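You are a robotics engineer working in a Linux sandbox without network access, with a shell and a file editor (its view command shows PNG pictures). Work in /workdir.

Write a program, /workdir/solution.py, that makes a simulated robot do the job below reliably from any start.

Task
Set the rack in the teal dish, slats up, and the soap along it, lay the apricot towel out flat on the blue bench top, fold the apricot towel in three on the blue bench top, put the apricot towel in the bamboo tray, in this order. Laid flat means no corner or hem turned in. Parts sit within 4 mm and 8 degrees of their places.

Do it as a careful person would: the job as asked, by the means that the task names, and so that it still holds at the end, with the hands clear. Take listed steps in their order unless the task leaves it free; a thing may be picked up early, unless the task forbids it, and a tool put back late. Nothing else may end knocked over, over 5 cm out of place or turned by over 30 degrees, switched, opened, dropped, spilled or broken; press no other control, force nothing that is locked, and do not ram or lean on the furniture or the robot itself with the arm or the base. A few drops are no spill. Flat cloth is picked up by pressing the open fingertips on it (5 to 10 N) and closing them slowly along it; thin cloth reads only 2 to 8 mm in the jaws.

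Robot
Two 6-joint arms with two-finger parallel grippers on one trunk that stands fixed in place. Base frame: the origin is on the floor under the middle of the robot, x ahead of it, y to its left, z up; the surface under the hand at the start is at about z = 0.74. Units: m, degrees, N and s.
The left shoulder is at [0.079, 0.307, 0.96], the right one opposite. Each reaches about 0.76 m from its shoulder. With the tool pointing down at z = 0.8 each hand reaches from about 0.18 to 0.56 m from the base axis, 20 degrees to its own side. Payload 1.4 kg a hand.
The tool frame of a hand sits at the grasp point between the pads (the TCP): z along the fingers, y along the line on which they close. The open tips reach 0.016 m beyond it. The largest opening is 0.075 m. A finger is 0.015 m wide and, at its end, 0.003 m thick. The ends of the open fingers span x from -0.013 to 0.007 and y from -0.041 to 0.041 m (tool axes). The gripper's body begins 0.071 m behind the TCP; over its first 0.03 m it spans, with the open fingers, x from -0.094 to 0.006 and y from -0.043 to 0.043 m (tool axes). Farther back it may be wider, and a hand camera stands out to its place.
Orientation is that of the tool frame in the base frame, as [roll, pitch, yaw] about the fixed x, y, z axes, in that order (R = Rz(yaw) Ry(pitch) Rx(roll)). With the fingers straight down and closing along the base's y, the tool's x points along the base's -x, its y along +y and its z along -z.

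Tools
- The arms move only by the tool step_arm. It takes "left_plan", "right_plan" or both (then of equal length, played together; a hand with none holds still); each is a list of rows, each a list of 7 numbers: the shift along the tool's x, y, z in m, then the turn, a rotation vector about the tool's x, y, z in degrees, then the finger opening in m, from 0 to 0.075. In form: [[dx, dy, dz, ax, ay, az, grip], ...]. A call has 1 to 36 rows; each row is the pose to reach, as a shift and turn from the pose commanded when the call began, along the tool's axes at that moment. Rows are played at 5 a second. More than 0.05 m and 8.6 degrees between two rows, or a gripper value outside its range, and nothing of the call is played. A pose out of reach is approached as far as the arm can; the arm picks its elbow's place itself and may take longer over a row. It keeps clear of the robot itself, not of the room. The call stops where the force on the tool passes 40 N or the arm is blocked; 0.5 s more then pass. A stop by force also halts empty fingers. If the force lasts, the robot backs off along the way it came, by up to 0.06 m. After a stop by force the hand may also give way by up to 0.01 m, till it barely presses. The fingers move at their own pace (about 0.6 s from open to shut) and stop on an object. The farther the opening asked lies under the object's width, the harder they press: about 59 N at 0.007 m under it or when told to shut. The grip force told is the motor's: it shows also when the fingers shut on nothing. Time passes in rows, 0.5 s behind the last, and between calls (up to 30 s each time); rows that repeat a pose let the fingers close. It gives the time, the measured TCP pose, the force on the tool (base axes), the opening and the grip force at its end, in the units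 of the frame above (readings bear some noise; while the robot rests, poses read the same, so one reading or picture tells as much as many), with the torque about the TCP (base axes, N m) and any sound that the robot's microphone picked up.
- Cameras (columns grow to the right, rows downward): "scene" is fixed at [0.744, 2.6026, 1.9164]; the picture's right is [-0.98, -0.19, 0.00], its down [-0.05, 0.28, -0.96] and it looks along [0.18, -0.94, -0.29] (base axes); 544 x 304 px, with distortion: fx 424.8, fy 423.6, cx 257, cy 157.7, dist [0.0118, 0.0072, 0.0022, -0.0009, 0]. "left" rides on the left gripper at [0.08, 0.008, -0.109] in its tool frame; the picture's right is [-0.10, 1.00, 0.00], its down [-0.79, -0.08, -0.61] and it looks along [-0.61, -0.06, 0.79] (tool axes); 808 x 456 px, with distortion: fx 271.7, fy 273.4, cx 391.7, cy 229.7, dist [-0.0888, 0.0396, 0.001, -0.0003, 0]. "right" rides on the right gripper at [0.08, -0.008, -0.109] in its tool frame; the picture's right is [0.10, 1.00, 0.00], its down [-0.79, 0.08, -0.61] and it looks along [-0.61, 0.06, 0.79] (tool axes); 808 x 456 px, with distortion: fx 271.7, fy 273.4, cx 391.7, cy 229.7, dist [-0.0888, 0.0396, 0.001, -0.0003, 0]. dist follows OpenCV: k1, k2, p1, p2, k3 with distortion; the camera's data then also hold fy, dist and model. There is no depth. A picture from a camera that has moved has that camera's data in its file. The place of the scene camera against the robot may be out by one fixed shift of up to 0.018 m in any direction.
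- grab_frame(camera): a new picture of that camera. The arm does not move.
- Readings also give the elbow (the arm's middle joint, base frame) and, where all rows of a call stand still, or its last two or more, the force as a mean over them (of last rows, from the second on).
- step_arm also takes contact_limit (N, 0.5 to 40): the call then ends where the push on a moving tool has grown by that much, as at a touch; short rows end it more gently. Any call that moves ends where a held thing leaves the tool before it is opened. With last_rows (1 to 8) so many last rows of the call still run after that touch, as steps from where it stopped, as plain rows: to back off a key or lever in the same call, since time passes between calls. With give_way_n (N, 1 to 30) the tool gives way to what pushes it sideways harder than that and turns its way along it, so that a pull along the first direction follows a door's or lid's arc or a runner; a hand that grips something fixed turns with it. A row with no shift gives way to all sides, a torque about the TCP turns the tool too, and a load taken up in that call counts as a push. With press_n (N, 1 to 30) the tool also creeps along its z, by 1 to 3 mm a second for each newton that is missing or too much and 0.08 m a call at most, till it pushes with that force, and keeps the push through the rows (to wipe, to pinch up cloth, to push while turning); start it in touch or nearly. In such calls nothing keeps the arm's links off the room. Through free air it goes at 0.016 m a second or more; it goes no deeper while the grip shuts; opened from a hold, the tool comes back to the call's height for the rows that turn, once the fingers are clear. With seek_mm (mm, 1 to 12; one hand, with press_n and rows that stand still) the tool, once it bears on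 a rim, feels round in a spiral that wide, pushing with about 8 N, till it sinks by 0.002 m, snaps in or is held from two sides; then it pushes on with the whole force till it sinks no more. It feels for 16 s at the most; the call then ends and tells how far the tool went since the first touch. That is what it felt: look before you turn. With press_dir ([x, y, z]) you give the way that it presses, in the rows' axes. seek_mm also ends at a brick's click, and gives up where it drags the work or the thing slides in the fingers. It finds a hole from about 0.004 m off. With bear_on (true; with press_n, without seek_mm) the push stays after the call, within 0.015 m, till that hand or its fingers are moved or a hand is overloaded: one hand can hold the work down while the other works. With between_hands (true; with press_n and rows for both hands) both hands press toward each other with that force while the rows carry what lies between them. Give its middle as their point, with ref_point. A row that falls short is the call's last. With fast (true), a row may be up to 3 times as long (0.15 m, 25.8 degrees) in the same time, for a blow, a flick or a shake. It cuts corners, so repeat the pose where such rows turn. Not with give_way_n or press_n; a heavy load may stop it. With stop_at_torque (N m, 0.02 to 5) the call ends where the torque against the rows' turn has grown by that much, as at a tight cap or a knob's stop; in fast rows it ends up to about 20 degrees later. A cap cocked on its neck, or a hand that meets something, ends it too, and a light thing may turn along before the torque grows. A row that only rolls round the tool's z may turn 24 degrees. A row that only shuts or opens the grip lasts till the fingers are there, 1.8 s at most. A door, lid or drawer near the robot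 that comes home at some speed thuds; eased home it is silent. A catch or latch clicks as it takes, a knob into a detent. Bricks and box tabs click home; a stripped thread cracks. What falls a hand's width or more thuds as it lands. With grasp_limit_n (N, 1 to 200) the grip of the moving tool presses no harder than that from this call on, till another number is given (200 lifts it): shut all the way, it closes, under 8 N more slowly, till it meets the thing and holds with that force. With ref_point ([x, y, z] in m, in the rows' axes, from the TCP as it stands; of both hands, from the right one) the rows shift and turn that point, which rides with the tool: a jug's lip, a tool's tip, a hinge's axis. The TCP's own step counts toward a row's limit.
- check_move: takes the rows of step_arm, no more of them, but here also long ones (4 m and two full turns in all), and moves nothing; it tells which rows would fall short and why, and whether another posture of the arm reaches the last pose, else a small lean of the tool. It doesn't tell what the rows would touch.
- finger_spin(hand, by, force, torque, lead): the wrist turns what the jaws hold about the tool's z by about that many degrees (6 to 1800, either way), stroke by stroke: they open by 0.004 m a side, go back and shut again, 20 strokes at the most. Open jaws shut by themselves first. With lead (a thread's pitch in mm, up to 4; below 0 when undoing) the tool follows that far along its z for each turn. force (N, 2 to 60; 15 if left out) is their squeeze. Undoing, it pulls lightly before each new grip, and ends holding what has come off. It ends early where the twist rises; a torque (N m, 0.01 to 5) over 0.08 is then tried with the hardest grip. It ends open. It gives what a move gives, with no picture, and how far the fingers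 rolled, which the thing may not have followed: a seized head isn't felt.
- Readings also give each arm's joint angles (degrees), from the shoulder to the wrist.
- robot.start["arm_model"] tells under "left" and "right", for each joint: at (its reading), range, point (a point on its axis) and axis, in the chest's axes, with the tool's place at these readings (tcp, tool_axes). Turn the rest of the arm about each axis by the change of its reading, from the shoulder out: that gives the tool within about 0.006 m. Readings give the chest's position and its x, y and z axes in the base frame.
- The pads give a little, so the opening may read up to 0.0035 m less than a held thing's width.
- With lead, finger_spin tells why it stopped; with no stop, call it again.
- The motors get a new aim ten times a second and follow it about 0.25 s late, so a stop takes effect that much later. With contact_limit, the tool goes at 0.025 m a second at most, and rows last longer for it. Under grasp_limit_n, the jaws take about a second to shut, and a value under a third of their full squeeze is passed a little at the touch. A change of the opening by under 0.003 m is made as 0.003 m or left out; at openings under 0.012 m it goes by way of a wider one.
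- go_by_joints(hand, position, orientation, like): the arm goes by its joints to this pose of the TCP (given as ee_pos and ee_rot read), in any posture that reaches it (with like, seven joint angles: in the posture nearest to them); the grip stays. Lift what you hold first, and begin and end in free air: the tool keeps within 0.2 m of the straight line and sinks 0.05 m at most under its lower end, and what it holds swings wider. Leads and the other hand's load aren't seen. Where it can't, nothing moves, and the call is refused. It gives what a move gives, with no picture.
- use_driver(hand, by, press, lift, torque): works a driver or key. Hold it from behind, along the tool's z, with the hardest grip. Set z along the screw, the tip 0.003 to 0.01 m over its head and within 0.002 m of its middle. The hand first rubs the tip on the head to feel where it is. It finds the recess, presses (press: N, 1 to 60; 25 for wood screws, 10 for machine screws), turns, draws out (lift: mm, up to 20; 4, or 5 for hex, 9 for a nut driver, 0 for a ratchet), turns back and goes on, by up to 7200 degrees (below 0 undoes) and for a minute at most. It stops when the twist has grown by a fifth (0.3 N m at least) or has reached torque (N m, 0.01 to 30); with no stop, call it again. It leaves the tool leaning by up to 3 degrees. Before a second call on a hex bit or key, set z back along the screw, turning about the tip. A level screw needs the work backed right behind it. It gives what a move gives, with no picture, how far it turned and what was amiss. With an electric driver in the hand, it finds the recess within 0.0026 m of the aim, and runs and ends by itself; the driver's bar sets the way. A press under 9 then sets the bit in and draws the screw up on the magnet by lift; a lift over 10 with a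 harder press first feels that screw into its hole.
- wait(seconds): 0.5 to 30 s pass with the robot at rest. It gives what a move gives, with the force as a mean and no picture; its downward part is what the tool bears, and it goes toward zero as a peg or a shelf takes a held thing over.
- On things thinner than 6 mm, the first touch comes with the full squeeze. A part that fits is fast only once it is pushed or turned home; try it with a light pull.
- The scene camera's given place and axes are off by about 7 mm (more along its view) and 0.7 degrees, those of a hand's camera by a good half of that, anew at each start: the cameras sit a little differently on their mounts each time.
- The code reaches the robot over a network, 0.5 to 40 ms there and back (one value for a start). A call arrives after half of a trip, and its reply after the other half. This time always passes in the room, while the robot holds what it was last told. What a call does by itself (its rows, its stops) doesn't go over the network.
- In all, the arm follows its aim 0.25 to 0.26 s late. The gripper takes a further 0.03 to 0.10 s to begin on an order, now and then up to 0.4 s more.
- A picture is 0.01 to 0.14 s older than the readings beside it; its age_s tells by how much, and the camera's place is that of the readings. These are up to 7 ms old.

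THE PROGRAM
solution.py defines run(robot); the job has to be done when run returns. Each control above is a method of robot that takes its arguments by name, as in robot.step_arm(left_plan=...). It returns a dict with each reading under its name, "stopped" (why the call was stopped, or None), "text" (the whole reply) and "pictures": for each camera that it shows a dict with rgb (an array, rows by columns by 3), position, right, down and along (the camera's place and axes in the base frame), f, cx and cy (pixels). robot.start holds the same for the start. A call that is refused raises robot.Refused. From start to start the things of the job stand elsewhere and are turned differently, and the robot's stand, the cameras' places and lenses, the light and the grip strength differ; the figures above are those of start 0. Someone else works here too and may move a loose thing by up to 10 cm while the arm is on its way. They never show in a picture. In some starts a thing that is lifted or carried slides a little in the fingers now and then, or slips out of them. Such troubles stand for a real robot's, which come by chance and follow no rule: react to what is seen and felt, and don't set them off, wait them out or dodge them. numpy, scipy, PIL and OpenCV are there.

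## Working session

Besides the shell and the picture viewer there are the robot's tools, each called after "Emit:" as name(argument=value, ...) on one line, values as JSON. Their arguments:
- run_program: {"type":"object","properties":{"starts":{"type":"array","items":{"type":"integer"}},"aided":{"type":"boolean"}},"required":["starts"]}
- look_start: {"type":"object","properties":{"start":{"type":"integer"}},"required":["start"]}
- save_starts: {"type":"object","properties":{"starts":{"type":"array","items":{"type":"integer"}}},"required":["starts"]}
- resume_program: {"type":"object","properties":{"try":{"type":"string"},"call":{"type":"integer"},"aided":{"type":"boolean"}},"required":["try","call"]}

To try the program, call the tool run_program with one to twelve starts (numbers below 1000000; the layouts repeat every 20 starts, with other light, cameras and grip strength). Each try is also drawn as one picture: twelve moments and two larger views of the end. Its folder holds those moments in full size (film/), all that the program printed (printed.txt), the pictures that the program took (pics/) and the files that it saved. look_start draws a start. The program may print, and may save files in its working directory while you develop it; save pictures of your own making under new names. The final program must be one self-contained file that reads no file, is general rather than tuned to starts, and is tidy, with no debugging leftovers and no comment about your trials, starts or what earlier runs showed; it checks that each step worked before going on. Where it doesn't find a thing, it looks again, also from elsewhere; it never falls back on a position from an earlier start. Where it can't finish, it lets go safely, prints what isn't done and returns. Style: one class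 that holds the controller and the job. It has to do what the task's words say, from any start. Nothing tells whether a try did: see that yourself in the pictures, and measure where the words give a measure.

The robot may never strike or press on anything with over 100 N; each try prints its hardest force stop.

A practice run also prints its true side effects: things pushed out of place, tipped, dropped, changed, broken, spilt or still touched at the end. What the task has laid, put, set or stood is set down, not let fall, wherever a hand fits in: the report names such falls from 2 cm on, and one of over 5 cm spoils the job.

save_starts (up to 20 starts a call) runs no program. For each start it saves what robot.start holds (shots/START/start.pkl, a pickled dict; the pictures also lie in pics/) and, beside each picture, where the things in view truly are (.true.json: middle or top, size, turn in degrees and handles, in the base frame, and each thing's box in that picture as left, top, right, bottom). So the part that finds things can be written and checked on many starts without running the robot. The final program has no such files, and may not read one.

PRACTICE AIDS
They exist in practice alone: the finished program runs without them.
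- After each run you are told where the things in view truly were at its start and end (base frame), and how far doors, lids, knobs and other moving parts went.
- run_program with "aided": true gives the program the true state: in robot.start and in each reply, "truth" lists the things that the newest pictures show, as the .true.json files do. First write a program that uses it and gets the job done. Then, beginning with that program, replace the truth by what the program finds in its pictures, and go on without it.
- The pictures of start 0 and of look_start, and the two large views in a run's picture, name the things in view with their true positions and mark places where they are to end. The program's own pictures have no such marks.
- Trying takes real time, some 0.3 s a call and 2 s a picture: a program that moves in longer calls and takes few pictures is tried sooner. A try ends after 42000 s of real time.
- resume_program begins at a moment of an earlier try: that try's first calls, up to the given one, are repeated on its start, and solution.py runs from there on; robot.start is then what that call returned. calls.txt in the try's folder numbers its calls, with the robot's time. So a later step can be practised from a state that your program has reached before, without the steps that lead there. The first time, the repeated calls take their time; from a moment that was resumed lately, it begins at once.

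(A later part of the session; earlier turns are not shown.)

Emit:
run_program(starts=[600,601,602,603,604,605,606,607,608,611,616,618])

```text
start 600: the program ran to its end; ended at 458 s after 290 calls; force stops 0; side effects: none; picture: runs/058_start600/film.png
truly, at the start (base frame, m): teal soap dish middle [0.384, -0.089, 0.748], turned 101.0 degrees; slatted soap rack middle [0.335, -0.215, 0.751], turned -17.0 degrees; lavender guest soap middle [0.389, 0.048, 0.752], turned -44.0 degrees; apricot towel middle [0.417, -0.38, 0.76], its own corners [[0.327, -0.283, 0.769], [0.322, -0.463, 0.747], [0.497, -0.479, 0.782], [0.511, -0.29, 0.747]], 31% lying open; blue bench top top [0.628, 0.07, 0.74], turned -90.0 degrees; guest tray top [0.472, 0.482, 0.745], turned -92.0 degrees; towel basket middle [0.419, -0.38, 0.757], turned -92.0 degrees
truly, at the end (base frame, m): teal soap dish middle [0.384, -0.089, 0.748], turned 101.0 degrees; slatted soap rack middle [0.383, -0.088, 0.755], turned 102.0 degrees; lavender guest soap middle [0.383, -0.089, 0.778], turned 101.0 degrees; apricot towel middle [0.47, 0.466, 0.755], its own corners [[0.624, 0.508, 0.748], [0.377, 0.552, 0.748], [0.337, 0.41, 0.758], [0.596, 0.397, 0.77]], 36% lying open; blue bench top top [0.628, 0.07, 0.74], turned -90.0 degrees; guest tray top [0.472, 0.482, 0.745], turned -92.0 degrees; towel basket middle [0.419, -0.38, 0.757], turned -92.0 degrees; bamboo tray middle [0.472, 0.482, 0.75], turned -92.0 degrees

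start 601: the program ran to its end; ended at 633 s after 367 calls; force stops 0; side effects: none; picture: runs/058_start601/film.png
truly, at the start (base frame, m): teal soap dish middle [0.316, -0.018, 0.748], turned 171.0 degrees; slatted soap rack middle [0.295, -0.155, 0.751], turned -178.0 degrees; lavender guest soap middle [0.297, 0.134, 0.752], turned -1.0 degrees; apricot towel middle [0.466, -0.281, 0.76], its own corners [[0.366, -0.196, 0.769], [0.382, -0.375, 0.747], [0.558, -0.37, 0.782], [0.549, -0.18, 0.747]], 31% lying open; blue bench top top [0.578, 0.17, 0.74], turned -90.0 degrees; guest tray top [0.433, 0.551, 0.745], turned -94.0 degrees; towel basket middle [0.468, -0.281, 0.757], turned -85.0 degrees
truly, at the end (base frame, m): teal soap dish middle [0.316, -0.018, 0.748], turned 171.0 degrees; slatted soap rack middle [0.318, -0.019, 0.755], turned 170.0 degrees; lavender guest soap middle [0.315, -0.019, 0.778], turned -10.0 degrees; apricot towel middle [0.426, 0.56, 0.754], its own corners [[0.288, 0.491, 0.753], [0.546, 0.486, 0.766], [0.545, 0.633, 0.748], [0.289, 0.62, 0.748]], 35% lying open; blue bench top top [0.578, 0.17, 0.74], turned -90.0 degrees; guest tray top [0.433, 0.551, 0.745], turned -94.0 degrees; bamboo tray middle [0.433, 0.551, 0.75], turned -94.0 degrees; towel basket middle [0.468, -0.281, 0.757], turned -85.0 degrees

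start 602: the program ran to its end; ended at 465 s after 298 calls; force stops 0; side effects: none; picture: runs/058_start602/film.png
truly, at the start (base frame, m): teal soap dish middle [0.275, -0.086, 0.748], turned -85.0 degrees; slatted soap rack middle [0.271, -0.209, 0.751], turned -92.0 degrees; lavender guest soap middle [0.29, 0.054, 0.752], turned 110.0 degrees; apricot towel middle [0.328, -0.382, 0.76], its own corners [[0.225, -0.3, 0.769], [0.247, -0.479, 0.747], [0.423, -0.468, 0.782], [0.408, -0.279, 0.747]], 31% lying open; blue bench top top [0.528, 0.07, 0.74], turned -90.0 degrees; guest tray top [0.37, 0.478, 0.745], turned -85.0 degrees; towel basket middle [0.33, -0.382, 0.757], turned -83.0 degrees
truly, at the end (base frame, m): teal soap dish middle [0.275, -0.086, 0.748], turned -85.0 degrees; slatted soap rack middle [0.275, -0.085, 0.755], turned -85.0 degrees; lavender guest soap middle [0.275, -0.085, 0.778], turned 95.0 degrees; apricot towel middle [0.375, 0.471, 0.756], its own corners [[0.523, 0.533, 0.759], [0.26, 0.514, 0.748], [0.259, 0.401, 0.76], [0.511, 0.441, 0.762]], 37% lying open; blue bench top top [0.528, 0.07, 0.74], turned -90.0 degrees; guest tray top [0.37, 0.478, 0.745], turned -85.0 degrees; towel basket middle [0.33, -0.382, 0.757], turned -83.0 degrees; bamboo tray middle [0.37, 0.478, 0.75], turned -85.0 degrees

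start 603: the program ran to its end; ended at 1014 s after 545 calls; force stops 0; side effects: none; picture: runs/058_start603/film.png
truly, at the start (base frame, m): teal soap dish middle [0.348, -0.039, 0.748], turned 94.0 degrees; slatted soap rack middle [0.32, -0.168, 0.751], turned -91.0 degrees; lavender guest soap middle [0.328, 0.106, 0.752], turned 91.0 degrees; apricot towel middle [0.43, -0.345, 0.76], its own corners [[0.351, -0.239, 0.769], [0.327, -0.418, 0.747], [0.5, -0.452, 0.782], [0.533, -0.265, 0.747]], 31% lying open; blue bench top top [0.578, 0.12, 0.74], turned -90.0 degrees; guest tray top [0.423, 0.463, 0.745], turned -94.0 degrees; towel basket middle [0.432, -0.345, 0.757], turned -98.0 degrees
truly, at the end (base frame, m): teal soap dish middle [0.348, -0.039, 0.748], turned 94.0 degrees; slatted soap rack middle [0.347, -0.039, 0.755], turned -87.0 degrees; lavender guest soap middle [0.347, -0.04, 0.778], turned 94.0 degrees; apricot towel middle [0.415, 0.467, 0.754], its own corners [[0.529, 0.374, 0.765], [0.27, 0.419, 0.755], [0.29, 0.53, 0.748], [0.552, 0.528, 0.748]], 37% lying open; blue bench top top [0.578, 0.12, 0.74], turned -90.0 degrees; guest tray top [0.423, 0.463, 0.745], turned -94.0 degrees; towel basket middle [0.432, -0.345, 0.757], turned -98.0 degrees; bamboo tray middle [0.423, 0.463, 0.75], turned -94.0 degrees

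start 604: the program ran to its end; ended at 476 s after 291 calls; force stops 0; side effects: none; picture: runs/058_start604/film.png
truly, at the start (base frame, m): teal soap dish middle [0.328, -0.144, 0.748], turned 9.0 degrees; slatted soap rack middle [0.308, -0.255, 0.751], turned -71.0 degrees; lavender guest soap middle [0.298, -0.041, 0.752], turned 63.0 degrees; apricot towel middle [0.363, -0.432, 0.76], its own corners [[0.274, -0.334, 0.769], [0.267, -0.515, 0.747], [0.443, -0.531, 0.782], [0.457, -0.342, 0.747]], 31% lying open; blue bench top top [0.578, 0.02, 0.74], turned -90.0 degrees; guest tray top [0.419, 0.403, 0.745], turned -95.0 degrees; towel basket middle [0.365, -0.432, 0.757], turned -92.0 degrees
truly, at the end (base frame, m): teal soap dish middle [0.328, -0.144, 0.748], turned 9.0 degrees; slatted soap rack middle [0.328, -0.142, 0.755], turned 9.0 degrees; lavender guest soap middle [0.329, -0.143, 0.778], turned 10.0 degrees; apricot towel middle [0.412, 0.406, 0.756], its own corners [[0.331, 0.484, 0.748], [0.541, 0.439, 0.748], [0.513, 0.313, 0.759], [0.268, 0.371, 0.762]], 36% lying open; blue bench top top [0.578, 0.02, 0.74], turned -90.0 degrees; guest tray top [0.419, 0.403, 0.745], turned -95.0 degrees; towel basket middle [0.365, -0.432, 0.757], turned -92.0 degrees; bamboo tray middle [0.419, 0.403, 0.75], turned -95.0 degrees

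start 605: the program ran to its end; ended at 667 s after 414 calls; force stops 0; side effects: none; picture: runs/058_start605/film.png
truly, at the start (base frame, m): teal soap dish middle [0.446, 0.018, 0.748], turned -78.0 degrees; slatted soap rack middle [0.386, -0.11, 0.751], turned -95.0 degrees; lavender guest soap middle [0.418, 0.133, 0.752], turned -7.0 degrees; apricot towel middle [0.573, -0.253, 0.76], its own corners [[0.508, -0.139, 0.769], [0.462, -0.313, 0.747], [0.629, -0.368, 0.782], [0.685, -0.187, 0.747]], 31% lying open; blue bench top top [0.678, 0.17, 0.74], turned -90.0 degrees; guest tray top [0.529, 0.512, 0.745], turned -97.0 degrees; bamboo tray middle [0.529, 0.512, 0.75], turned -97.0 degrees; towel basket middle [0.575, -0.254, 0.757], turned -105.0 degrees
truly, at the end (base frame, m): teal soap dish middle [0.445, 0.018, 0.748], turned -77.0 degrees; slatted soap rack middle [0.443, 0.02, 0.755], turned -79.0 degrees; lavender guest soap middle [0.444, 0.017, 0.778], turned -77.0 degrees; apricot towel middle [0.533, 0.506, 0.756], its own corners [[0.412, 0.443, 0.786], [0.67, 0.444, 0.764], [0.669, 0.554, 0.748], [0.417, 0.598, 0.748]], 35% lying open; blue bench top top [0.678, 0.17, 0.74], turned -90.0 degrees; guest tray top [0.529, 0.512, 0.745], turned -97.0 degrees; bamboo tray middle [0.529, 0.512, 0.75], turned -97.0 degrees; towel basket middle [0.575, -0.254, 0.757], turned -105.0 degrees

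start 606: the program ran to its end; ended at 1068 s after 592 calls; force stops 0; side effects: none; picture: runs/058_start606/film.png
truly, at the start (base frame, m): teal soap dish middle [0.337, -0.116, 0.748], turned 12.0 degrees; slatted soap rack middle [0.307, -0.271, 0.751], turned -137.0 degrees; lavender guest soap middle [0.303, 0.044, 0.752], turned 62.0 degrees; apricot towel middle [0.512, -0.345, 0.76], its own corners [[0.381, -0.328, 0.769], [0.493, -0.47, 0.747], [0.637, -0.369, 0.782], [0.526, -0.215, 0.747]], 32% lying open; blue bench top top [0.578, 0.02, 0.74], turned -90.0 degrees; guest tray top [0.435, 0.388, 0.745], turned -89.0 degrees; bamboo tray middle [0.435, 0.388, 0.75], turned -89.0 degrees; towel basket middle [0.513, -0.344, 0.757], turned -52.0 degrees
truly, at the end (base frame, m): teal soap dish middle [0.337, -0.116, 0.748], turned 12.0 degrees; slatted soap rack middle [0.337, -0.115, 0.755], turned -168.0 degrees; lavender guest soap middle [0.336, -0.116, 0.778], turned 12.0 degrees; apricot towel middle [0.417, 0.403, 0.756], its own corners [[0.553, 0.455, 0.748], [0.295, 0.426, 0.748], [0.306, 0.349, 0.76], [0.542, 0.415, 0.783]], 37% lying open; blue bench top top [0.578, 0.02, 0.74], turned -90.0 degrees; guest tray top [0.435, 0.388, 0.745], turned -89.0 degrees; bamboo tray middle [0.435, 0.388, 0.75], turned -89.0 degrees; towel basket middle [0.513, -0.344, 0.757], turned -52.0 degrees

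start 607: the program ran to its end; ended at 596 s after 360 calls; force stops 0; side effects: none; picture: runs/058_start607/film.png
truly, at the start (base frame, m): teal soap dish middle [0.423, -0.034, 0.748], turned -88.0 degrees; slatted soap rack middle [0.422, -0.153, 0.751], turned 151.0 degrees; lavender guest soap middle [0.438, 0.134, 0.752], turned 132.0 degrees; apricot towel middle [0.521, -0.329, 0.76], its own corners [[0.439, -0.226, 0.769], [0.42, -0.405, 0.747], [0.593, -0.435, 0.782], [0.622, -0.247, 0.747]], 31% lying open; blue bench top top [0.678, 0.12, 0.74], turned -90.0 degrees; guest tray top [0.542, 0.451, 0.745], turned -90.0 degrees; towel basket middle [0.523, -0.33, 0.757], turned -96.0 degrees; bamboo tray middle [0.542, 0.451, 0.75], turned -90.0 degrees
truly, at the end (base frame, m): teal soap dish middle [0.42, -0.035, 0.748], turned -88.0 degrees; slatted soap rack middle [0.42, -0.036, 0.755], turned -88.0 degrees; lavender guest soap middle [0.419, -0.038, 0.778], turned 92.0 degrees; apricot towel middle [0.542, 0.45, 0.754], its own corners [[0.412, 0.372, 0.758], [0.669, 0.407, 0.765], [0.683, 0.497, 0.748], [0.423, 0.518, 0.748]], 37% lying open; blue bench top top [0.678, 0.12, 0.74], turned -90.0 degrees; guest tray top [0.542, 0.451, 0.745], turned -90.0 degrees; bamboo tray middle [0.542, 0.451, 0.75], turned -90.0 degrees; towel basket middle [0.523, -0.33, 0.757], turned -96.0 degrees

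start 608: the program ran to its end; ended at 529 s after 311 calls; force stops 0; side effects: none; picture: runs/058_start608/film.png
truly, at the start (base frame, m): teal soap dish middle [0.404, -0.127, 0.748], turned -80.0 degrees; slatted soap rack middle [0.401, -0.27, 0.751], turned -75.0 degrees; lavender guest soap middle [0.417, 0.038, 0.752], turned -66.0 degrees; apricot towel middle [0.505, -0.445, 0.76], its own corners [[0.408, -0.356, 0.769], [0.418, -0.536, 0.747], [0.594, -0.537, 0.782], [0.592, -0.347, 0.747]], 30% lying open; blue bench top top [0.678, 0.02, 0.74], turned -90.0 degrees; guest tray top [0.53, 0.359, 0.745], turned -86.0 degrees; bamboo tray middle [0.53, 0.359, 0.75], turned -86.0 degrees; towel basket middle [0.507, -0.445, 0.757], turned -87.0 degrees
truly, at the end (base frame, m): teal soap dish middle [0.404, -0.127, 0.748], turned -80.0 degrees; slatted soap rack middle [0.404, -0.126, 0.755], turned 102.0 degrees; lavender guest soap middle [0.403, -0.125, 0.778], turned 100.0 degrees; apricot towel middle [0.529, 0.35, 0.755], its own corners [[0.407, 0.417, 0.748], [0.664, 0.434, 0.748], [0.646, 0.278, 0.748], [0.4, 0.275, 0.755]], 37% lying open; blue bench top top [0.678, 0.02, 0.74], turned -90.0 degrees; guest tray top [0.53, 0.359, 0.745], turned -86.0 degrees; towel basket middle [0.507, -0.445, 0.757], turned -87.0 degrees; bamboo tray middle [0.53, 0.359, 0.75], turned -86.0 degrees

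start 611: the program ran to its end; ended at 489 s after 317 calls; force stops 0; side effects: none; picture: runs/058_start611/film.png
truly, at the start (base frame, m): teal soap dish middle [0.431, 0.084, 0.748], turned 41.0 degrees; slatted soap rack middle [0.416, -0.059, 0.751], turned 56.0 degrees; lavender guest soap middle [0.392, 0.199, 0.752], turned 64.0 degrees; apricot towel middle [0.481, -0.249, 0.76], its own corners [[0.397, -0.148, 0.769], [0.382, -0.328, 0.747], [0.556, -0.353, 0.782], [0.58, -0.164, 0.747]], 31% lying open; blue bench top top [0.678, 0.22, 0.74], turned -90.0 degrees; guest tray top [0.532, 0.622, 0.745], turned -89.0 degrees; towel basket middle [0.483, -0.25, 0.757], turned -95.0 degrees
truly, at the end (base frame, m): teal soap dish middle [0.431, 0.084, 0.748], turned 41.0 degrees; slatted soap rack middle [0.432, 0.083, 0.755], turned 40.0 degrees; lavender guest soap middle [0.432, 0.085, 0.778], turned 41.0 degrees; apricot towel middle [0.533, 0.606, 0.755], its own corners [[0.667, 0.528, 0.759], [0.407, 0.535, 0.752], [0.419, 0.67, 0.748], [0.672, 0.653, 0.755]], 36% lying open; blue bench top top [0.678, 0.22, 0.74], turned -90.0 degrees; guest tray top [0.532, 0.622, 0.745], turned -89.0 degrees; towel basket middle [0.483, -0.25, 0.757], turned -95.0 degrees; bamboo tray middle [0.532, 0.622, 0.75], turned -89.0 degrees

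start 616: the program ran to its end; ended at 543 s after 348 calls; force stops 0; side effects: none; picture: runs/058_start616/film.png
truly, at the start (base frame, m): teal soap dish middle [0.425, 0.071, 0.748], turned -166.0 degrees; slatted soap rack middle [0.421, -0.135, 0.751], turned 114.0 degrees; lavender guest soap middle [0.422, 0.184, 0.752], turned -92.0 degrees; apricot towel middle [0.594, -0.265, 0.76], its own corners [[0.485, -0.192, 0.769], [0.522, -0.369, 0.747], [0.696, -0.343, 0.782], [0.665, -0.156, 0.747]], 31% lying open; blue bench top top [0.678, 0.17, 0.74], turned -90.0 degrees; guest tray top [0.515, 0.531, 0.745], turned -93.0 degrees; towel basket middle [0.596, -0.265, 0.757], turned -78.0 degrees
truly, at the end (base frame, m): teal soap dish middle [0.425, 0.071, 0.748], turned -166.0 degrees; slatted soap rack middle [0.426, 0.072, 0.755], turned -166.0 degrees; lavender guest soap middle [0.425, 0.071, 0.778], turned 14.0 degrees; apricot towel middle [0.514, 0.521, 0.755], its own corners [[0.379, 0.46, 0.748], [0.634, 0.427, 0.748], [0.624, 0.557, 0.748], [0.399, 0.598, 0.748]], 37% lying open; blue bench top top [0.678, 0.17, 0.74], turned -90.0 degrees; guest tray top [0.515, 0.531, 0.745], turned -93.0 degrees; bamboo tray middle [0.515, 0.531, 0.75], turned -93.0 degrees; towel basket middle [0.597, -0.268, 0.757], turned -79.0 degrees

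start 618: the program ran to its end; ended at 2649 s after 1412 calls; force stops 0; side effects: none; picture: runs/058_start618/film.png
truly, at the start (base frame, m): teal soap dish middle [0.359, -0.096, 0.748], turned -111.0 degrees; slatted soap rack middle [0.371, -0.255, 0.751], turned -87.0 degrees; lavender guest soap middle [0.378, 0.049, 0.752], turned -96.0 degrees; apricot towel middle [0.545, -0.362, 0.76], its own corners [[0.434, -0.291, 0.769], [0.474, -0.466, 0.747], [0.648, -0.437, 0.782], [0.613, -0.25, 0.747]], 31% lying open; blue bench top top [0.628, 0.02, 0.74], turned -90.0 degrees; guest tray top [0.477, 0.397, 0.745], turned -95.0 degrees; bamboo tray middle [0.477, 0.397, 0.75], turned -95.0 degrees; towel basket middle [0.547, -0.361, 0.757], turned -77.0 degrees
truly, at the end (base frame, m): teal soap dish middle [0.359, -0.096, 0.748], turned -111.0 degrees; slatted soap rack middle [0.359, -0.095, 0.755], turned -111.0 degrees; lavender guest soap middle [0.359, -0.094, 0.778], turned -111.0 degrees; apricot towel middle [0.52, 0.069, 0.761], its own corners [[0.457, 0.033, 0.743], [0.528, 0.07, 0.748], [0.575, 0.114, 0.765], [0.505, 0.107, 0.779]], 24% lying open; blue bench top top [0.628, 0.02, 0.74], turned -90.0 degrees; guest tray top [0.477, 0.397, 0.745], turned -95.0 degrees; bamboo tray middle [0.477, 0.397, 0.75], turned -95.0 degrees; towel basket middle [0.547, -0.361, 0.757], turned -77.0 degrees
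Stopped: the towel would not lie flat. Not done: the towel laid flat, the towel folded, the towel in the tray.
```

```bash
cd /workdir/runs; for d in 058_*; do echo "$d: $(cat $d/printed.txt | tail -2)"; done; ls 058_start618 058_start618/pics | head -30; ls 058_start618/pics | wc -l
```

```text
058_start600: 
058_start601: 
058_start602: 
058_start603: 
058_start604: 
058_start605: 
058_start606: 
058_start607: 
058_start608: 
058_start611: 
058_start616: 
058_start618: Stopped: the towel would not lie flat. Not done: the towel laid flat, the towel folded, the towel in the tray.
058_start618:
calls.txt
film
film.png
pics
printed.txt
solution.py

058_start618/pics:
000_left.json
000_left.png
000_right.json
000_right.png
000_scene.json
000_scene.png
002_left.json
002_left.png
003_right.json
003_right.png
004_left.json
004_left.png
005_right.json
005_right.png
007_left.json
007_left.png
008_right.json
008_right.png
011_left.json
011_left.png
012_right.json
818
```

View /workdir/runs/058_start618/film.png

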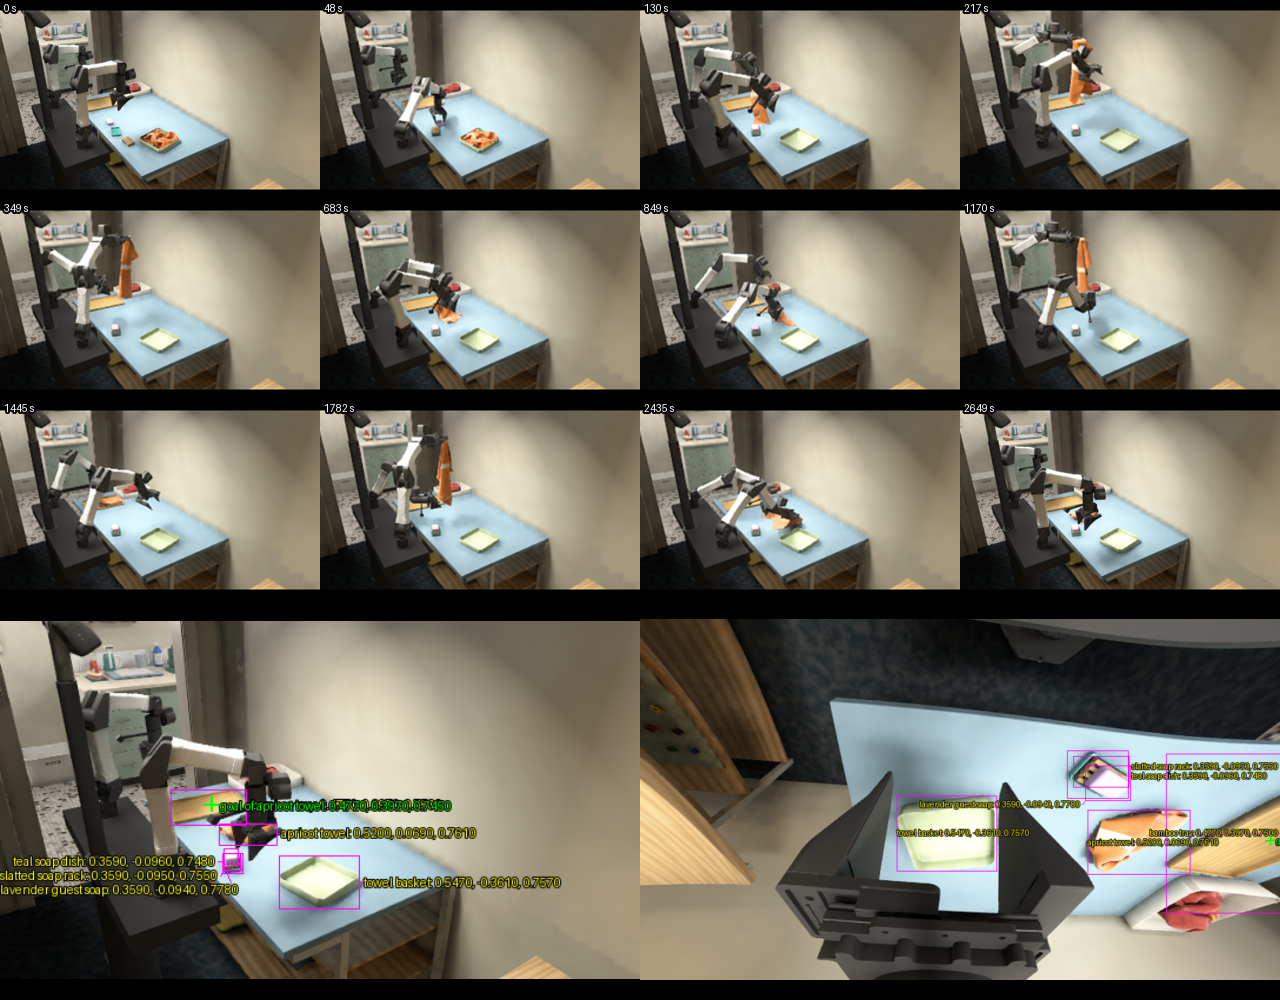

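Emit:
save_starts(starts=[600,601,602,603,604,605,606,607,608,611,616,618])

```text
shots/600: start.pkl, pics/000_scene.true.json, pics/000_right.true.json, pics/000_left.true.json
shots/601: start.pkl, pics/000_scene.true.json, pics/000_right.true.json, pics/000_left.true.json
shots/602: start.pkl, pics/000_scene.true.json, pics/000_right.true.json, pics/000_left.true.json
shots/603: start.pkl, pics/000_scene.true.json, pics/000_right.true.json, pics/000_left.true.json
shots/604: start.pkl, pics/000_scene.true.json, pics/000_right.true.json, pics/000_left.true.json
shots/605: start.pkl, pics/000_scene.true.json, pics/000_right.true.json, pics/000_left.true.json
shots/606: start.pkl, pics/000_scene.true.json, pics/000_right.true.json, pics/000_left.true.json
shots/607: start.pkl, pics/000_scene.true.json, pics/000_right.true.json, pics/000_left.true.json
shots/608: start.pkl, pics/000_scene.true.json, pics/000_right.true.json, pics/000_left.true.json
shots/611: start.pkl, pics/000_scene.true.json, pics/000_right.true.json, pics/000_left.true.json
shots/616: start.pkl, pics/000_scene.true.json, pics/000_right.true.json, pics/000_left.true.json
shots/618: start.pkl, pics/000_scene.true.json, pics/000_right.true.json, pics/000_left.true.json
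```

```bash
cd /workdir/dev; cat part8_job.py; cat part6_spread.py
```

```text
    # ------------------------------------------------------------------ the job

    def towel_job(self):
        """Lay the towel out, fold it and put it in the tray; from the start again if it comes apart."""
        if "tray" not in self.found:
            self.find("tray", "left")
        while self.steps_done < 5:
            self.steps_done = 2
            towel = self.spread_out()
            self.steps_done = 3
            self.check_parts()
            towel = self.fold(towel)
            if towel:
                self.steps_done = 4
                self.steps_done += self.put_in_tray(towel)

    def let_go_safely(self):
        """Set down whatever the hands hold."""
        if all(self.hold.values()):
            self.hand_over("left")
        for hand in HANDS:
            if self.hold[hand]:
                self.set_down(hand)
            elif self.grip[hand] == 0.0:
                self.lower_part(hand)
                self.set_grip([hand], OPEN, 3)

    def run(self):
        try:
            self.survey()
            for name in ("rack", "soap"):
                self.seat(name, self.thing(name) if name in self.found else None)
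                self.steps_done += 1
            self.towel_job()
            self.check_parts()
        except (RuntimeError, self.robot.Refused) as trouble:
            print(f"Stopped: {trouble}. Not done: {', '.join(STEPS[self.steps_done:] or STEPS[1:2])}.")
            self.let_go_safely()
        self.park(HANDS)


    # ------------------------------------------------------------------ laying the towel out

    def free_spot(self, size, yaw, wish):
        """The middle of a rectangle on the bench, as little beyond and beside a wished place as the things around allow."""
        grid = np.array([[x, y, 0.0] for x in np.linspace(-0.5, 0.5, 10) for y in np.linspace(-0.5, 0.5, 16)]) * [*size, 0]
        shifts = np.array([[x, y, 0.0] for x in np.arange(0.0, 0.2, 0.005) for y in np.arange(-0.16, 0.165, 0.01)])
        points = at(wish, 0.0) + shifts[:, None] + grid @ rot(2, yaw).T
        gaps = {name: self.distance(name, points).min(1) for name in STANDING}
        lack = sum(weight * np.maximum(0.0, margin - gaps[name]) for name, margin, weight in
                   (("dish", 0.027, 12), ("tray", 0.018, 12), ("basket", 0.018, 12), ("basket", 0.045, 0.9)))
        return at(wish, 0.0) + shifts[(lack + shifts[:, 0] + 0.5 * np.abs(shifts[:, 1])).argmin()]

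    def site(self):
        """The middle of the towel's near edge when it lies flat, with the end away from the dish in reach of both hands."""
        x, y, _ = self.thing("dish")[0]
        aside = (0.06 + 0.5 * max(0.0, x - 0.37)) * (1 if y > -0.07 else -1)
        return self.free_spot(TOWEL[::-1], 0.0, (0.44 + TOWEL[1] / 2, aside)) - [TOWEL[1] / 2, 0, 0]

    @staticmethod
    def farthest(site, half, reach):
        """How far beyond the site both hands get, that far to its sides, with a reach from their shoulders."""
        return SHOULDER["left"][0] + np.sqrt(reach ** 2 - (SHOULDER["left"][1] - half + abs(site[1])) ** 2) - site[0]

    def turn_line(self, ends, attitudes):
        """Lead both hands to new points, turning the towel between them as a line that grows no longer than at its ends."""
        (a0, b0), (a1, b1) = [self.tip(hand) for hand in HANDS], [ends[hand] for hand in HANDS]
        d0, d1 = a0 - b0, a1 - b1
        paths = {hand: [] for hand in HANDS}
        for t in np.arange(1, 9) / 8:
            angle = np.arctan2(d0[2], d0[1]) * (1 - t) + np.arctan2(d1[2], d1[1]) * t
            length = np.hypot(*d0[1:]) * (1 - t) + np.hypot(*d1[1:]) * t
            span = np.array([d0[0] * (1 - t) + d1[0] * t, length * np.cos(angle), length * np.sin(angle)]) * (1 - 0.2 * t * (1 - t))
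            for hand in HANDS:
                paths[hand].append((a0 + b0) / 2 * (1 - t) + (a1 + b1) / 2 * t + SIDE[hand] * span / 2)
        return self.sweep(paths, attitudes)

    def apart(self):
        return np.linalg.norm(self.tip("left") - self.tip("right"))

    def lead_edge(self, middles, attitudes, speed, half, skew=0.0):
        """Lead the middle of the level edge between the hands along points; tells whether both hold on."""
        if self.both_hold():
            self.sweep({hand: [middle + half * SIDE[hand] * rot(2, skew)[:, 1] for middle in middles] for hand in HANDS}, attitudes, speed)
        return self.both_hold()

    def hand_over(self, hand):
        """With both hands on the hanging towel, bring them level and let go with the other one."""
        site, half = self.site(), 0.45 * self.apart()
        self.turn_line({h: at(site + [0.1, half * SIDE[h], 0], 0.3) for h in HANDS}, {h: (40, SIDEWAYS[h], 0) for h in HANDS})
        if self.has_cloth(hand):
            self.let_go([OTHER[hand]])

    def make_room(self, hand):
        """Take a free hand out of the middle of the bench."""
        if self.tip(hand)[1] * SIDE[hand] < 0.17:
            self.rise([hand], 0.13)
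            self.move(hand, *self.air_pose(hand, at((0.42, 0.24 * SIDE[hand]), 0.22), 40), OPEN)

    def hang(self, hand, lean=0.0):
        """Let the towel hang from a hand alone, clear of the bench; tells whether it does."""
        tip, top = self.tip(hand), at(HANG[hand], HANG_HEIGHT - 0.0005 * abs(lean))
        ahead, height = max(self.site()[0] + 0.08, top[0]), tip[2] - TOP
        path = [top]
        if height < 0.4:
            self.make_room(OTHER[hand])
            path = [at(tip, max(0.1, height)), at((ahead, 0.7 * tip[1]), max(0.33, height)), at((ahead, 0.3 * tip[1]), 0.55), top]
        if lean or np.linalg.norm(tip - top) > 0.04:
            self.sweep({hand: path}, {hand: (60, SIDEWAYS[hand], lean)}, 0.16)
        return self.has_cloth(hand) and np.linalg.norm(self.tip(hand) - top) < 0.05

    def set_down(self, hand):
        """Lay what a hand has of the towel loosely on the bench, and let go."""
        self.make_room(OTHER[hand])
        site = self.site() + [0.0, 0.05 * SIDE[hand], 0.0]
        height = max(0.1, self.tip(hand)[2] - TOP)
        steps = ((0.08, height), (0.08, min(height, 0.3)), (0.14, 0.06))
        self.sweep({hand: [at(self.tip(hand), height), *(at(site + [ahead, 0, 0], up) for ahead, up in steps)]}, {hand: (0, 0, 0)})
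        self.let_go([hand])

    def lay_flap(self):
        """With the towel held by two opposite corners, lay it down so that its free corners trail toward the robot."""
        site, half = self.site(), min(self.apart(), 0.48) / 2
        far = min(0.22, self.farthest(site, half, 0.72))
        attitudes = {hand: (55, SIDEWAYS[hand], 0) for hand in HANDS}
        self.turn_line({hand: at(site + [0, half * SIDE[hand], 0], 0.33) for hand in HANDS}, attitudes)
        self.note("spread")
        return self.lead_edge([at(site + [ahead, 0, 0], up) for ahead, up in ((0.005, 0.245), (0.055, 0.18), (far, 0.065))], attitudes, 0.12, half)

    def corner_pose(self, hand, corner, hem=None, deeper=0.0):
        """The TCP pose for pinching a corner that lies on the bench: across its diagonal, or across the hem with that heading."""
        place, inward, _ = corner
        if hem is None:
            return self.pinch_pose(hand, place + (0.034 + deeper) * rot(2, inward)[:, 0], inward + 90 + 12 * SIDE[hand])
        sense = np.sign(wrap(hem - inward, 180))
        tip = place + (0.017 + deeper) * rot(2, inward - 45 * sense)[:, 0] + 0.02 * rot(2, inward + 45 * sense)[:, 0]
        return self.pinch_pose(hand, tip, inward - 22 * sense)

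    def hover(self, hand, place, axes):
        """Go over a TCP pose at the bench, with the fingers out of the camera's way, and look: the chart."""
        above = place + [0, 0, 0.055] - 0.025 * unit(axes[:, 0] * [-1, -1, 0])
        self.rise([hand], 0.08)
        self.follow({hand: [(above + [0, 0, 0.04], axes, OPEN), (above, axes, OPEN)]}, hold=1)
        return self.chart([self.look(hand)])

    def corners_near(self, hand, point):
        """The corners that lie flat around a point and point toward the robot."""
        corners = self.corners_in(self.chart(self.views_of({hand: point})))
        self.note("corners", corners)
        return [corner for corner in corners if abs(corner[1]) < 100]

    def take_corner(self, hand, corners, near, within, hem=None):
        """Pinch up the plainest of the corners that lie within some distance of a point; tells whether the hand has it."""
        corners = [c for c in corners if np.linalg.norm(c[0] - near) < within and self.corner_pose(hand, c, hem)]
        corner = min(corners, key=lambda c: np.linalg.norm(c[0] - near) - 2 * c[2], default=None)
        for attempt in range(4 if corner else 0):
            again = self.same_corner(self.corners_in(self.hover(hand, *self.corner_pose(hand, corner, hem)), 0.2), corner, 0.035)
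            self.note("again", [again] if again else [])
            if again and self.corner_pose(hand, again, hem):
                corner = again
            elif attempt or hem is None:
                return False
            pose = self.corner_pose(hand, corner, hem, 0.0035 * attempt)
            if pose and self.pinch(hand, *pose, 0.05 if hem is None else 0.046) and self.width(hand) < 0.007:
                self.hold[hand], self.clamp[hand] = "flat", rot(2, -corner[1]) @ pose[1]
                return True
            self.let_go([hand])
        return False

    def take_near_corner(self, hand, towel):
        """Pinch up the towel's near corner on a hand's side, if it lies flat."""
        near = towel.corners[-1, SIDE[hand]]
        return self.take_corner(hand, self.corners_near(hand, near), near, 0.07)

    def draw_nearer(self, hand, point):
        """Rake cloth that lies too far out for a pinch toward the robot, with shut fingertips."""
        back = unit((SHOULDER[hand] - point) * [1, 1, 0])
        self.rise([hand], 0.12)
        self.follow({hand: [(*self.air_pose(hand, at(point, height), 0, SIDEWAYS[hand]), 0.0) for height in (0.12, 0.04)]})
        axes = self.pose(hand)[1]
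        rows = [[float(v) for v in (*(axes.T @ back * length), 0, 0, 0, 0)] for length in np.r_[[0.0] * 12, np.arange(1, 9) * 0.011]]
        self.step(**{hand + "_plan": rows}, press_n=5, press_dir=[float(v) for v in -axes[2]])
        self.move(hand, self.pose(hand)[0] + [0, 0, 0.1], opening=OPEN)

    def take_anywhere(self, towel):
        """Pinch the towel up wherever a hand gets at it."""
        depth = cv2.distanceTransform(towel.chart.cloth, cv2.DIST_L2, 3) * CELL
        cells = np.argwhere(depth[::5, ::5] > min(0.022, 0.7 * depth.max())) * 5
        points = np.c_[towel.chart.origin + cells * CELL, np.full(len(cells), TOP)]
        outline = towel.chart.outlines[0].astype(np.float32)
        points = [p for p in points if cv2.pointPolygonTest(outline, (p[0], p[1]), False) > 0 and self.distance("dish", p) > 0.045
                  and min(abs(self.distance(name, p)) for name in ("tray", "basket")) > 0.035]
        options = sorted(((np.linalg.norm((p - SHOULDER[hand])[:2]), hand, p) for p in points for hand in HANDS), key=lambda o: o[0])
        if not options:
            raise RuntimeError("the towel lies where no hand gets at it")
        poses = [(hand, self.pinch_pose(hand, point)) for _, hand, point in options[:72:6]]
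        poses = [(hand, pose) for hand, pose in poses if pose]
        if not poses:
            self.draw_nearer(*options[0][1:])
        for hand, pose in poses[::3]:
            self.make_room(OTHER[hand])
            self.hover(hand, pose[0] + [0, 0, 0.03], pose[1])
            if self.pinch(hand, *pose, 0.055, pile=0.035):
                self.hold[hand] = "anywhere"
                return
            self.let_go([hand])

    def take_hold(self, towel, relaid):
        """Pinch up both near corners of a towel that lies nearly flat, else one corner, else any part of it.

        relaid: how often it was just laid by its near corners. If that doesn't help, one of them is only a crease.
        """
        share = towel.area / np.prod(TOWEL)
        if share > 0.8 and abs(towel.span - TOWEL[0]) < 0.04 and relaid < (3 if share > 0.9 else 1):
            for hand in HANDS:
                self.take_near_corner(hand, towel)
        corners = [c for c in self.corners_in(towel.chart) if abs(c[1]) < 100]
        for corner in sorted(corners, key=lambda c: c[0][0] - 3 * c[2])[:2]:
            hand = "left" if corner[0][1] > 0 else "right"
            if not any(self.hold.values()):
                self.make_room(OTHER[hand])
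                self.take_corner(hand, [corner], corner[0], 0.01)
        if not any(self.hold.values()):
            self.take_anywhere(towel)

    def edge_attitude(self, hand, tip, skew=0.0):
        """How a hand at a point is turned so as not to twist its corner, while the edge between the hands is that far askew."""
        if self.hold[hand] == "hanging":
            return 50, SIDEWAYS[hand], 0
        axes = rot(2, skew - 45 * SIDE[hand]) @ self.clamp[hand]
        tilt, roll, lean = self.attitude(hand, tip - axes @ TIP, axes)
        return max(tilt, 0.0), np.clip(roll, -86, 86), 0.6 * lean

    def lay_down(self):
        """Let the towel hang by both corners of a long edge, lay it down and let go.

        By corners that were pinched up flat, it is drawn toward the robot and comes to lie flat;
        its free edge grazes the bench first, so that it trails and doesn't curl under.
        Else it is drawn away, so that its free corners lie flat within reach.
        """
        site, half = self.site(), TOWEL[0] / 2 - 0.03
        ends = {hand: at(site + [0.13, half * SIDE[hand], 0], 0.34) for hand in HANDS}
        attitudes = {hand: self.edge_attitude(hand, ends[hand]) for hand in HANDS}
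        self.turn_line(ends, attitudes)
        self.note("curtain")
        if "hanging" in self.hold.values():
            steps = (0.0, 0.31), (0.0, 0.27), (0.03, 0.21), (0.12, 0.11), (min(0.23, self.farthest(site, half, 0.71)), 0.055)
        else:
            far = min(0.37, self.farthest(site, half, 0.77))
            steps = (far, 0.28), (far, 0.25), (0.65 * far, 0.18), (0.085, 0.06), (0.05, 0.035), (0.025, 0.028), (0.025, 0.012)
        middles = [at(site + [ahead, 0, 0], up) for ahead, up in steps]
        if self.lead_edge(middles[:1], attitudes, 0.13, half) and self.lead_edge(middles[1:], attitudes, 0.11, half):
            self.note("laid")
            self.let_go(HANDS, 0.05)

    def both_hold(self):
        return all(self.has_cloth(hand) for hand in HANDS)

    def find_second_corner(self, holder, misses):
        """One step from a hold with one hand toward both corners of a long edge; tells whether it got on."""
        taker = OTHER[holder]
        if not (self.hang(holder, (0, 30, -30)[misses % 3] * SIDE[holder]) and self.take_lowest(taker)):
            return False
        self.note("taken", round(self.apart(), 3))
        if self.hold[holder] == "anywhere" or self.apart() < 0.42:
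            self.hand_over(taker)
            return True
        if not self.lay_flap():
            return False
        self.let_go([taker])
        self.note("flap")
        site = self.site()
        places = {hand: site + [0.06, 0.125 * SIDE[hand], 0] for hand in HANDS}
        corners = self.corners_near(taker, places[taker] - [0.02, 0, 0])
        if not self.take_corner(taker, corners, places[taker], 0.1):
            if misses or self.hold[holder] == "hanging":
                self.let_go([holder])
            return False
        if self.hold[holder] == "hanging" and not any(np.linalg.norm(c[0] - places[holder]) < 0.1 for c in corners):
            # The other flap is rolled up; it unrolls when the towel hangs from the new corner alone.
            self.let_go([holder])
            return True
        # The other flap may lie over the edge between the hands: it falls off when that edge is steep.
        low = at((site[0] + 0.1, self.tip(taker)[1]), 0.07)
        ends = {taker: low, holder: low + [0.02, 0.14 * SIDE[holder], 0.35]}
        self.turn_line(ends, {hand: self.edge_attitude(hand, ends[hand]) for hand in HANDS})
        self.note("steep")
        return True

    def find_towel(self):
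        """Measure the towel where it is laid out; look over the whole bench if it isn't there."""
        towel = self.inspect(self.site() + [TOWEL[1] / 2, 0, 0], TOWEL[1])
        if towel is None or towel.area < 0.012:
            towel = self.measure(self.chart(list(self.lookouts("right"))))
        if towel is None:
            raise RuntimeError("the towel is not to be seen")
        return towel

    def curl(self, towel):
        """By how much a part of the towel's far edge stands up, as inspect's views from behind and from the sides differ on it."""
        charts = [self.chart([view]) for view in towel.chart.views]
        gains = []
        for aside in (-0.19, -0.12, -0.04, 0.04, 0.12, 0.19):
            mark = towel.middle + aside * towel.across + TOWEL[1] / 2 * towel.ahead
            ends = [self.edge_near(chart, mark, towel.ahead) for chart in charts]
            pairs = [(a - b) @ towel.ahead for a, b in zip(ends[:2], ends[2:]) if a is not None and b is not None]
            gains += [np.mean(pairs)] if pairs else []
        return max(gains) - np.median(gains) if gains else 0.0

    def lies_flat(self, towel, share=0.96):
        """Whether that share of the towel shows, with no corner or hem turned in, on the bare bench top."""
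        clear = all(self.distance(name, np.array(list(towel.corners.values()))).min() > -0.003 for name in STANDING)
        return (clear and towel.area > share * np.prod(TOWEL) and towel.diagonal > np.hypot(*TOWEL) - 0.028
                and towel.span > TOWEL[0] - 0.03 and towel.depth > TOWEL[1] - 0.005 and self.curl(towel) < 0.007)

    def spread_out(self):
        """Lay the towel out flat anew, from wherever it is; gives its measures."""
        misses, relaid, share, touched = 0, 0, 0.967, False
        while self.reading["time_s"] < PATIENCE:
            for hand in HANDS:
                if self.hold[hand] and not self.has_cloth(hand):
                    self.let_go([hand])
            holders = [hand for hand in HANDS if self.hold[hand]]
            self.note("round", self.hold)
            if len(holders) == 2:
                self.lay_down()
            elif holders and misses < 4:
                misses = 0 if self.find_second_corner(holders[0], misses) else misses + 1
            elif holders:
                self.set_down(holders[0])
            elif "basket" in self.on_bench:
                self.take_from_basket()
                self.on_bench.discard("basket")
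            else:
                towel = self.find_towel()
                if touched and self.lies_flat(towel, share):
                    return towel
                if self.lies_flat(towel, 0.94):
                    share = max(0.945, share - 0.007)  # the cameras' scale is not known better than this
                self.take_hold(towel, relaid)
                misses, relaid = 0, (relaid + 1) * all(self.hold.values())
            touched = True
        raise RuntimeError("the towel would not lie flat")
```

```bash
cd /workdir/dev; cat rp.py; cat tl.py; cat cs.py; head -30 ../runs/058_start618/calls.txt
```

```text
"""vision-only replay of a clean run: writes p*.pkl like the harness does, so that relook.load works"""
import sys,pickle,json,glob,os
sys.path.insert(0,'/workdir/dev')
from core import *
from cs import pics
from multiprocessing import Pool
class R:
    def grab_frame(s,camera): return {'pictures':{camera:s.pic}}
def go(run):
    d,calls,g,F=pics(run); F=[f for f in F if not os.path.basename(f).startswith('000')]
    r=R(); r.start=pickle.load(open('/workdir/shots/%s/start.pkl'%run.split('start')[1],'rb')); r.start.pop('truth',None); J=BenchJob(r)
    def feed(f):
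        h=os.path.basename(f)[:-4].split('_')[1]; p=json.load(open(f[:-3]+'json')); p['rgb']=cv2.imread(f)[...,::-1].copy(); r.pic=p
        A=J.picture_axes(p)@J.mount[h][1].T
        J.reading[h+'_ee_pos']=np.array(p['position'])-A@J.mount[h][0]; J.reading[h+'_ee_rot']=Rotation.from_matrix(A).as_euler('xyz',degrees=True); return h
    J.place_bench([J.take_view(feed(f)) for f in F[:2]])
    for i,f in enumerate(F[2:]):
        h=feed(f); n=g[i+2][0]
        if i==6: J.on_bench-={'rack','soap'}; J.tips_known=set(HANDS)
        if 'basket' in J.on_bench and i>6 and 'basket' in J.found and np.linalg.norm((J.tip(h)-J.thing('basket')[0])[:2])<.06 and J.tip(h)[2]<.85 and h=='right': last=True
        else: last=False
        before={k:pickle.loads(pickle.dumps(v)) for k,v in J.__dict__.items() if k not in('robot','reading')}
        before['reading']={k:v for k,v in J.reading.items() if k not in('pictures','text')}
        J.look(h)
        if last: J.on_bench.discard('basket')
        pickle.dump(dict(pic=r.pic,cam=h,job=before,truth={}),open(f'{d}/p{n:03d}_{h}.pkl','wb'))
    return run,J.thing('dish')[0].round(3),J.thing('tray')[0].round(3)
if __name__=='__main__':
    for x in Pool(2).imap(go,[os.path.basename(d) for d in sorted(glob.glob('/workdir/runs/'+sys.argv[1]))]): print(*x,flush=True)
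"""tl.py glob: timeline of inspections of clean runs, with top views -> /tmp/tl_RUN_n.png"""
from relook import *
from cs import pics
import os
from multiprocessing import Pool
def top(J,views,mid,h,half=(.19,.28),res=.002):
    X,Y=np.meshgrid(mid[0]+np.arange(half[0],-half[0],-res),mid[1]+np.arange(half[1],-half[1],-res),indexing='ij')
    P=np.c_[X.ravel(),Y.ravel(),np.full(X.size,TOP+h)]; out=np.zeros((X.size,3)); best=np.zeros(X.size)
    for v in views:
        px=J.project(v,P).reshape(*X.shape,2); c=J.sample(v.relative,px).reshape(-1,3)*[140,165,185]
        ok=((px>2)&(px<[805,453])).all(2).ravel()&(J.sample(v.mask['gripper'].astype(np.float32),px).ravel()<.5)
        w=ok*np.linalg.norm(P-v.place,axis=1)**-3; out[w>best]=c[w>best]; best=np.maximum(best,w)
    return out.reshape(*X.shape,3).clip(0,255).astype(np.uint8)
def go(run):
    d,calls,g,F=pics(run); T=dict(g); H={a[0]:os.path.basename(f)[:-4].split('_')[1][0] for a,f in zip(g,F[3:])}; out=[]; ims=[]
    for n in sorted(T):
        if n<15: continue
        if [H.get(n+k) for k in (0,1,3,4)]==list('lrlr'):
            L=[load(run,n+k) for k in (0,1,3,4)]; J=L[-1][0]; V=[l[1] for l in L]; w=J.measure(J.chart(V)); 
            if w is None: out.append(f'{n} {T[n]:.0f}s none'); continue
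            fl=J.lies_flat(w,.94); f=J.measure(J.chart(V,.012)) if w.area<.06 else None
            s=f'{n} {T[n]:.0f}s '+('span %.3f depth %.3f fill %.2f folded %s'%(f.span,f.depth,f.area/f.span/f.depth,J.is_folded(f)) if f else 'share %.3f span %.3f depth %.3f diag %.3f curl %.3f flat %s'%(w.area/np.prod(TOWEL),w.span,w.depth,w.diagonal,J.curl(w),fl))
            out.append(s); im=top(J,V,w.middle,.012 if f else .003); tag=('F+' if J.is_folded(f) else 'F-') if f else '%.3f%s'%(w.area/np.prod(TOWEL),'+' if fl else '-')
        elif [H.get(n+k) for k in (0,2,4)]==list('lll') and n+6 not in T:
            L=[load(run,n+k) for k in (0,2,4)]; J=L[-1][0]; V=[l[1] for l in L]
            if V[0].tool[0][1]<.25 or V[0].tool[0][2]<.9: continue
            f=J.measure(J.chart(V,.018))
            if f is None: out.append(f'{n} tray none'); continue
            o=max(J.distance('tray',c) for c in f.corners.values())
            out.append(f'{n} {T[n]:.0f}s TRAY span %.3f depth %.3f fill %.2f folded %s out %.3f'%(f.span,f.depth,f.area/f.span/f.depth,J.is_folded(f),o)); im=top(J,V,J.thing('tray')[0],.018); tag='T+' if J.is_folded(f) and o<.008 else 'T-'
        else: continue
        im=np.ascontiguousarray(im[...,::-1]); cv2.putText(im,f'{run[-3:]} {n} {T[n]:.0f}s {tag}',(3,13),0,.45,(0,0,0),3); cv2.putText(im,f'{run[-3:]} {n} {T[n]:.0f}s {tag}',(3,13),0,.45,(0,255,255),1); ims.append(im[:190,:280])
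    return run,out,ims
if __name__=='__main__':
    A=[]
    for run,out,ims in Pool(2).imap(go,[os.path.basename(d) for d in sorted(glob.glob('/workdir/runs/'+sys.argv[1]))]):
        print(run); print('\n'.join('   '+o for o in out)); A+=ims
    for k in range(0,len(A),49):
        ims=A[k:k+49]; ims+=[ims[0]*0]*(-len(ims)%7); cv2.imwrite(f'/tmp/z{k//49}.png',np.vstack([np.hstack(ims[i:i+7]) for i in range(0,len(ims),7)]))
"""cs.py run cols width lo hi [step | list]: contact sheet of a clean run's pictures"""
import sys,glob,os,json,cv2,numpy as np
def pics(run):
    d='/workdir/runs/'+run
    calls=[l.split() for l in open(d+'/calls.txt')]
    g=[(int(c[0]),float(c[1])) for c in calls if c[3]=='grab_frame']
    return d,calls,g,sorted(glob.glob(d+'/pics/*.png'),key=lambda f:int(os.path.basename(f).split('_')[0]))
if __name__=='__main__':
    d,calls,g,F=pics(sys.argv[1]); cols,w=int(sys.argv[2]),int(sys.argv[3]); lo,hi=int(sys.argv[4]),int(sys.argv[5]); st=int(sys.argv[6]) if len(sys.argv)>6 else 1
    F=[f for f in F if not os.path.basename(f).startswith('000')]; ims=[]
    for f,(n,t) in list(zip(F,g)):
        if lo<=n<=hi:
            im=cv2.resize(cv2.imread(f)[::-1,::-1],(w,w*456//808),interpolation=cv2.INTER_AREA)
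            cv2.putText(im,f"{n} {os.path.basename(f).split('_')[1][0]} {t:.0f}s",(3,13),0,.45,(0,255,255),1); ims.append(im)
    ims=ims[::st]; ims+=[ims[0]*0]*(-len(ims)%cols)
    cv2.imwrite('/tmp/z.png',np.vstack([np.hstack(ims[i:i+cols]) for i in range(0,len(ims),cols)])); print(len(F),len(g),len(ims))
1 1.6 s step_arm
2 1.6 s grab_frame
3 1.6 s grab_frame
4 1.8 s grab_frame
5 2.0 s grab_frame
6 4.6 s step_arm
7 4.7 s grab_frame
8 4.7 s grab_frame
9 8.2 s step_arm
10 8.2 s grab_frame
11 8.3 s grab_frame
12 10.1 s step_arm
13 13.8 s step_arm
14 15.0 s step_arm
15 15.0 s grab_frame
16 16.0 s step_arm
17 17.2 s step_arm
18 18.0 s step_arm
19 18.7 s step_arm
20 19.4 s step_arm
21 20.2 s step_arm
22 22.7 s step_arm
23 23.6 s step_arm
24 25.7 s step_arm
25 25.8 s grab_frame
26 26.8 s step_arm
27 26.8 s grab_frame
28 27.6 s step_arm
29 28.3 s step_arm
30 29.0 s step_arm
```

```bash
cd /workdir/dev; export PYTHONPATH=$PYTHONPATH:.:/tmp; nproc; time python3 rp.py '058_start618'; time python3 tl.py '058_start618'
```

```text
2
058_start618 [ 0.372 -0.098  0.74 ] [0.492 0.392 0.74 ]
058_start618
   276 421s share 0.718 span 0.451 depth 0.235 diag 0.462 curl 0.001 flat False
   327 530s share 0.965 span 0.428 depth 0.278 diag 0.494 curl 0.002 flat True
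   354 595s share 0.972 span 0.428 depth 0.280 diag 0.499 curl 0.002 flat True
   389 659s span 0.277 depth 0.171 fill 0.95 folded True
   415 708s TRAY span 0.161 depth 0.273 fill 0.89 folded False out -0.019
   419 712s span 0.180 depth 0.271 fill 0.94 folded True
   484 839s span 0.388 depth 0.170 fill 0.72 folded False
   530 929s share 0.535 span 0.393 depth 0.239 diag 0.411 curl 0.003 flat False
   592 1054s share 0.668 span 0.418 depth 0.236 diag 0.456 curl 0.008 flat False
   668 1201s span 0.427 depth 0.150 fill 0.83 folded False
   735 1339s share 0.978 span 0.433 depth 0.269 diag 0.505 curl 0.002 flat True
   771 1406s span 0.283 depth 0.157 fill 0.96 folded True
   796 1455s TRAY span 0.149 depth 0.275 fill 0.91 folded False out -0.011
   800 1460s span 0.167 depth 0.274 fill 0.90 folded False
   871 1603s span 0.398 depth 0.154 fill 0.75 folded False
   953 1741s share 0.562 span 0.400 depth 0.199 diag 0.389 curl 0.006 flat False
   999 1846s share 0.691 span 0.453 depth 0.234 diag 0.439 curl 0.005 flat False
   1045 1940s share 0.969 span 0.428 depth 0.270 diag 0.497 curl 0.002 flat True
   1080 2004s span 0.277 depth 0.169 fill 0.97 folded True
   1105 2054s TRAY span 0.158 depth 0.266 fill 0.77 folded False out -0.010
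   1109 2058s span 0.181 depth 0.267 fill 0.93 folded True
   1229 2280s share 0.963 span 0.430 depth 0.268 diag 0.500 curl 0.001 flat True
   1257 2344s share 0.974 span 0.429 depth 0.272 diag 0.503 curl 0.002 flat True
   1321 2470s share 0.574 span 0.385 depth 0.257 diag 0.386 curl 0.002 flat False
   1384 2586s share 0.960 span 0.427 depth 0.270 diag 0.493 curl 0.002 flat True
real	0m26.237s
user	0m26.083s
sys	0m1.125s

real	0m20.293s
user	0m33.017s
sys	0m0.513s
```

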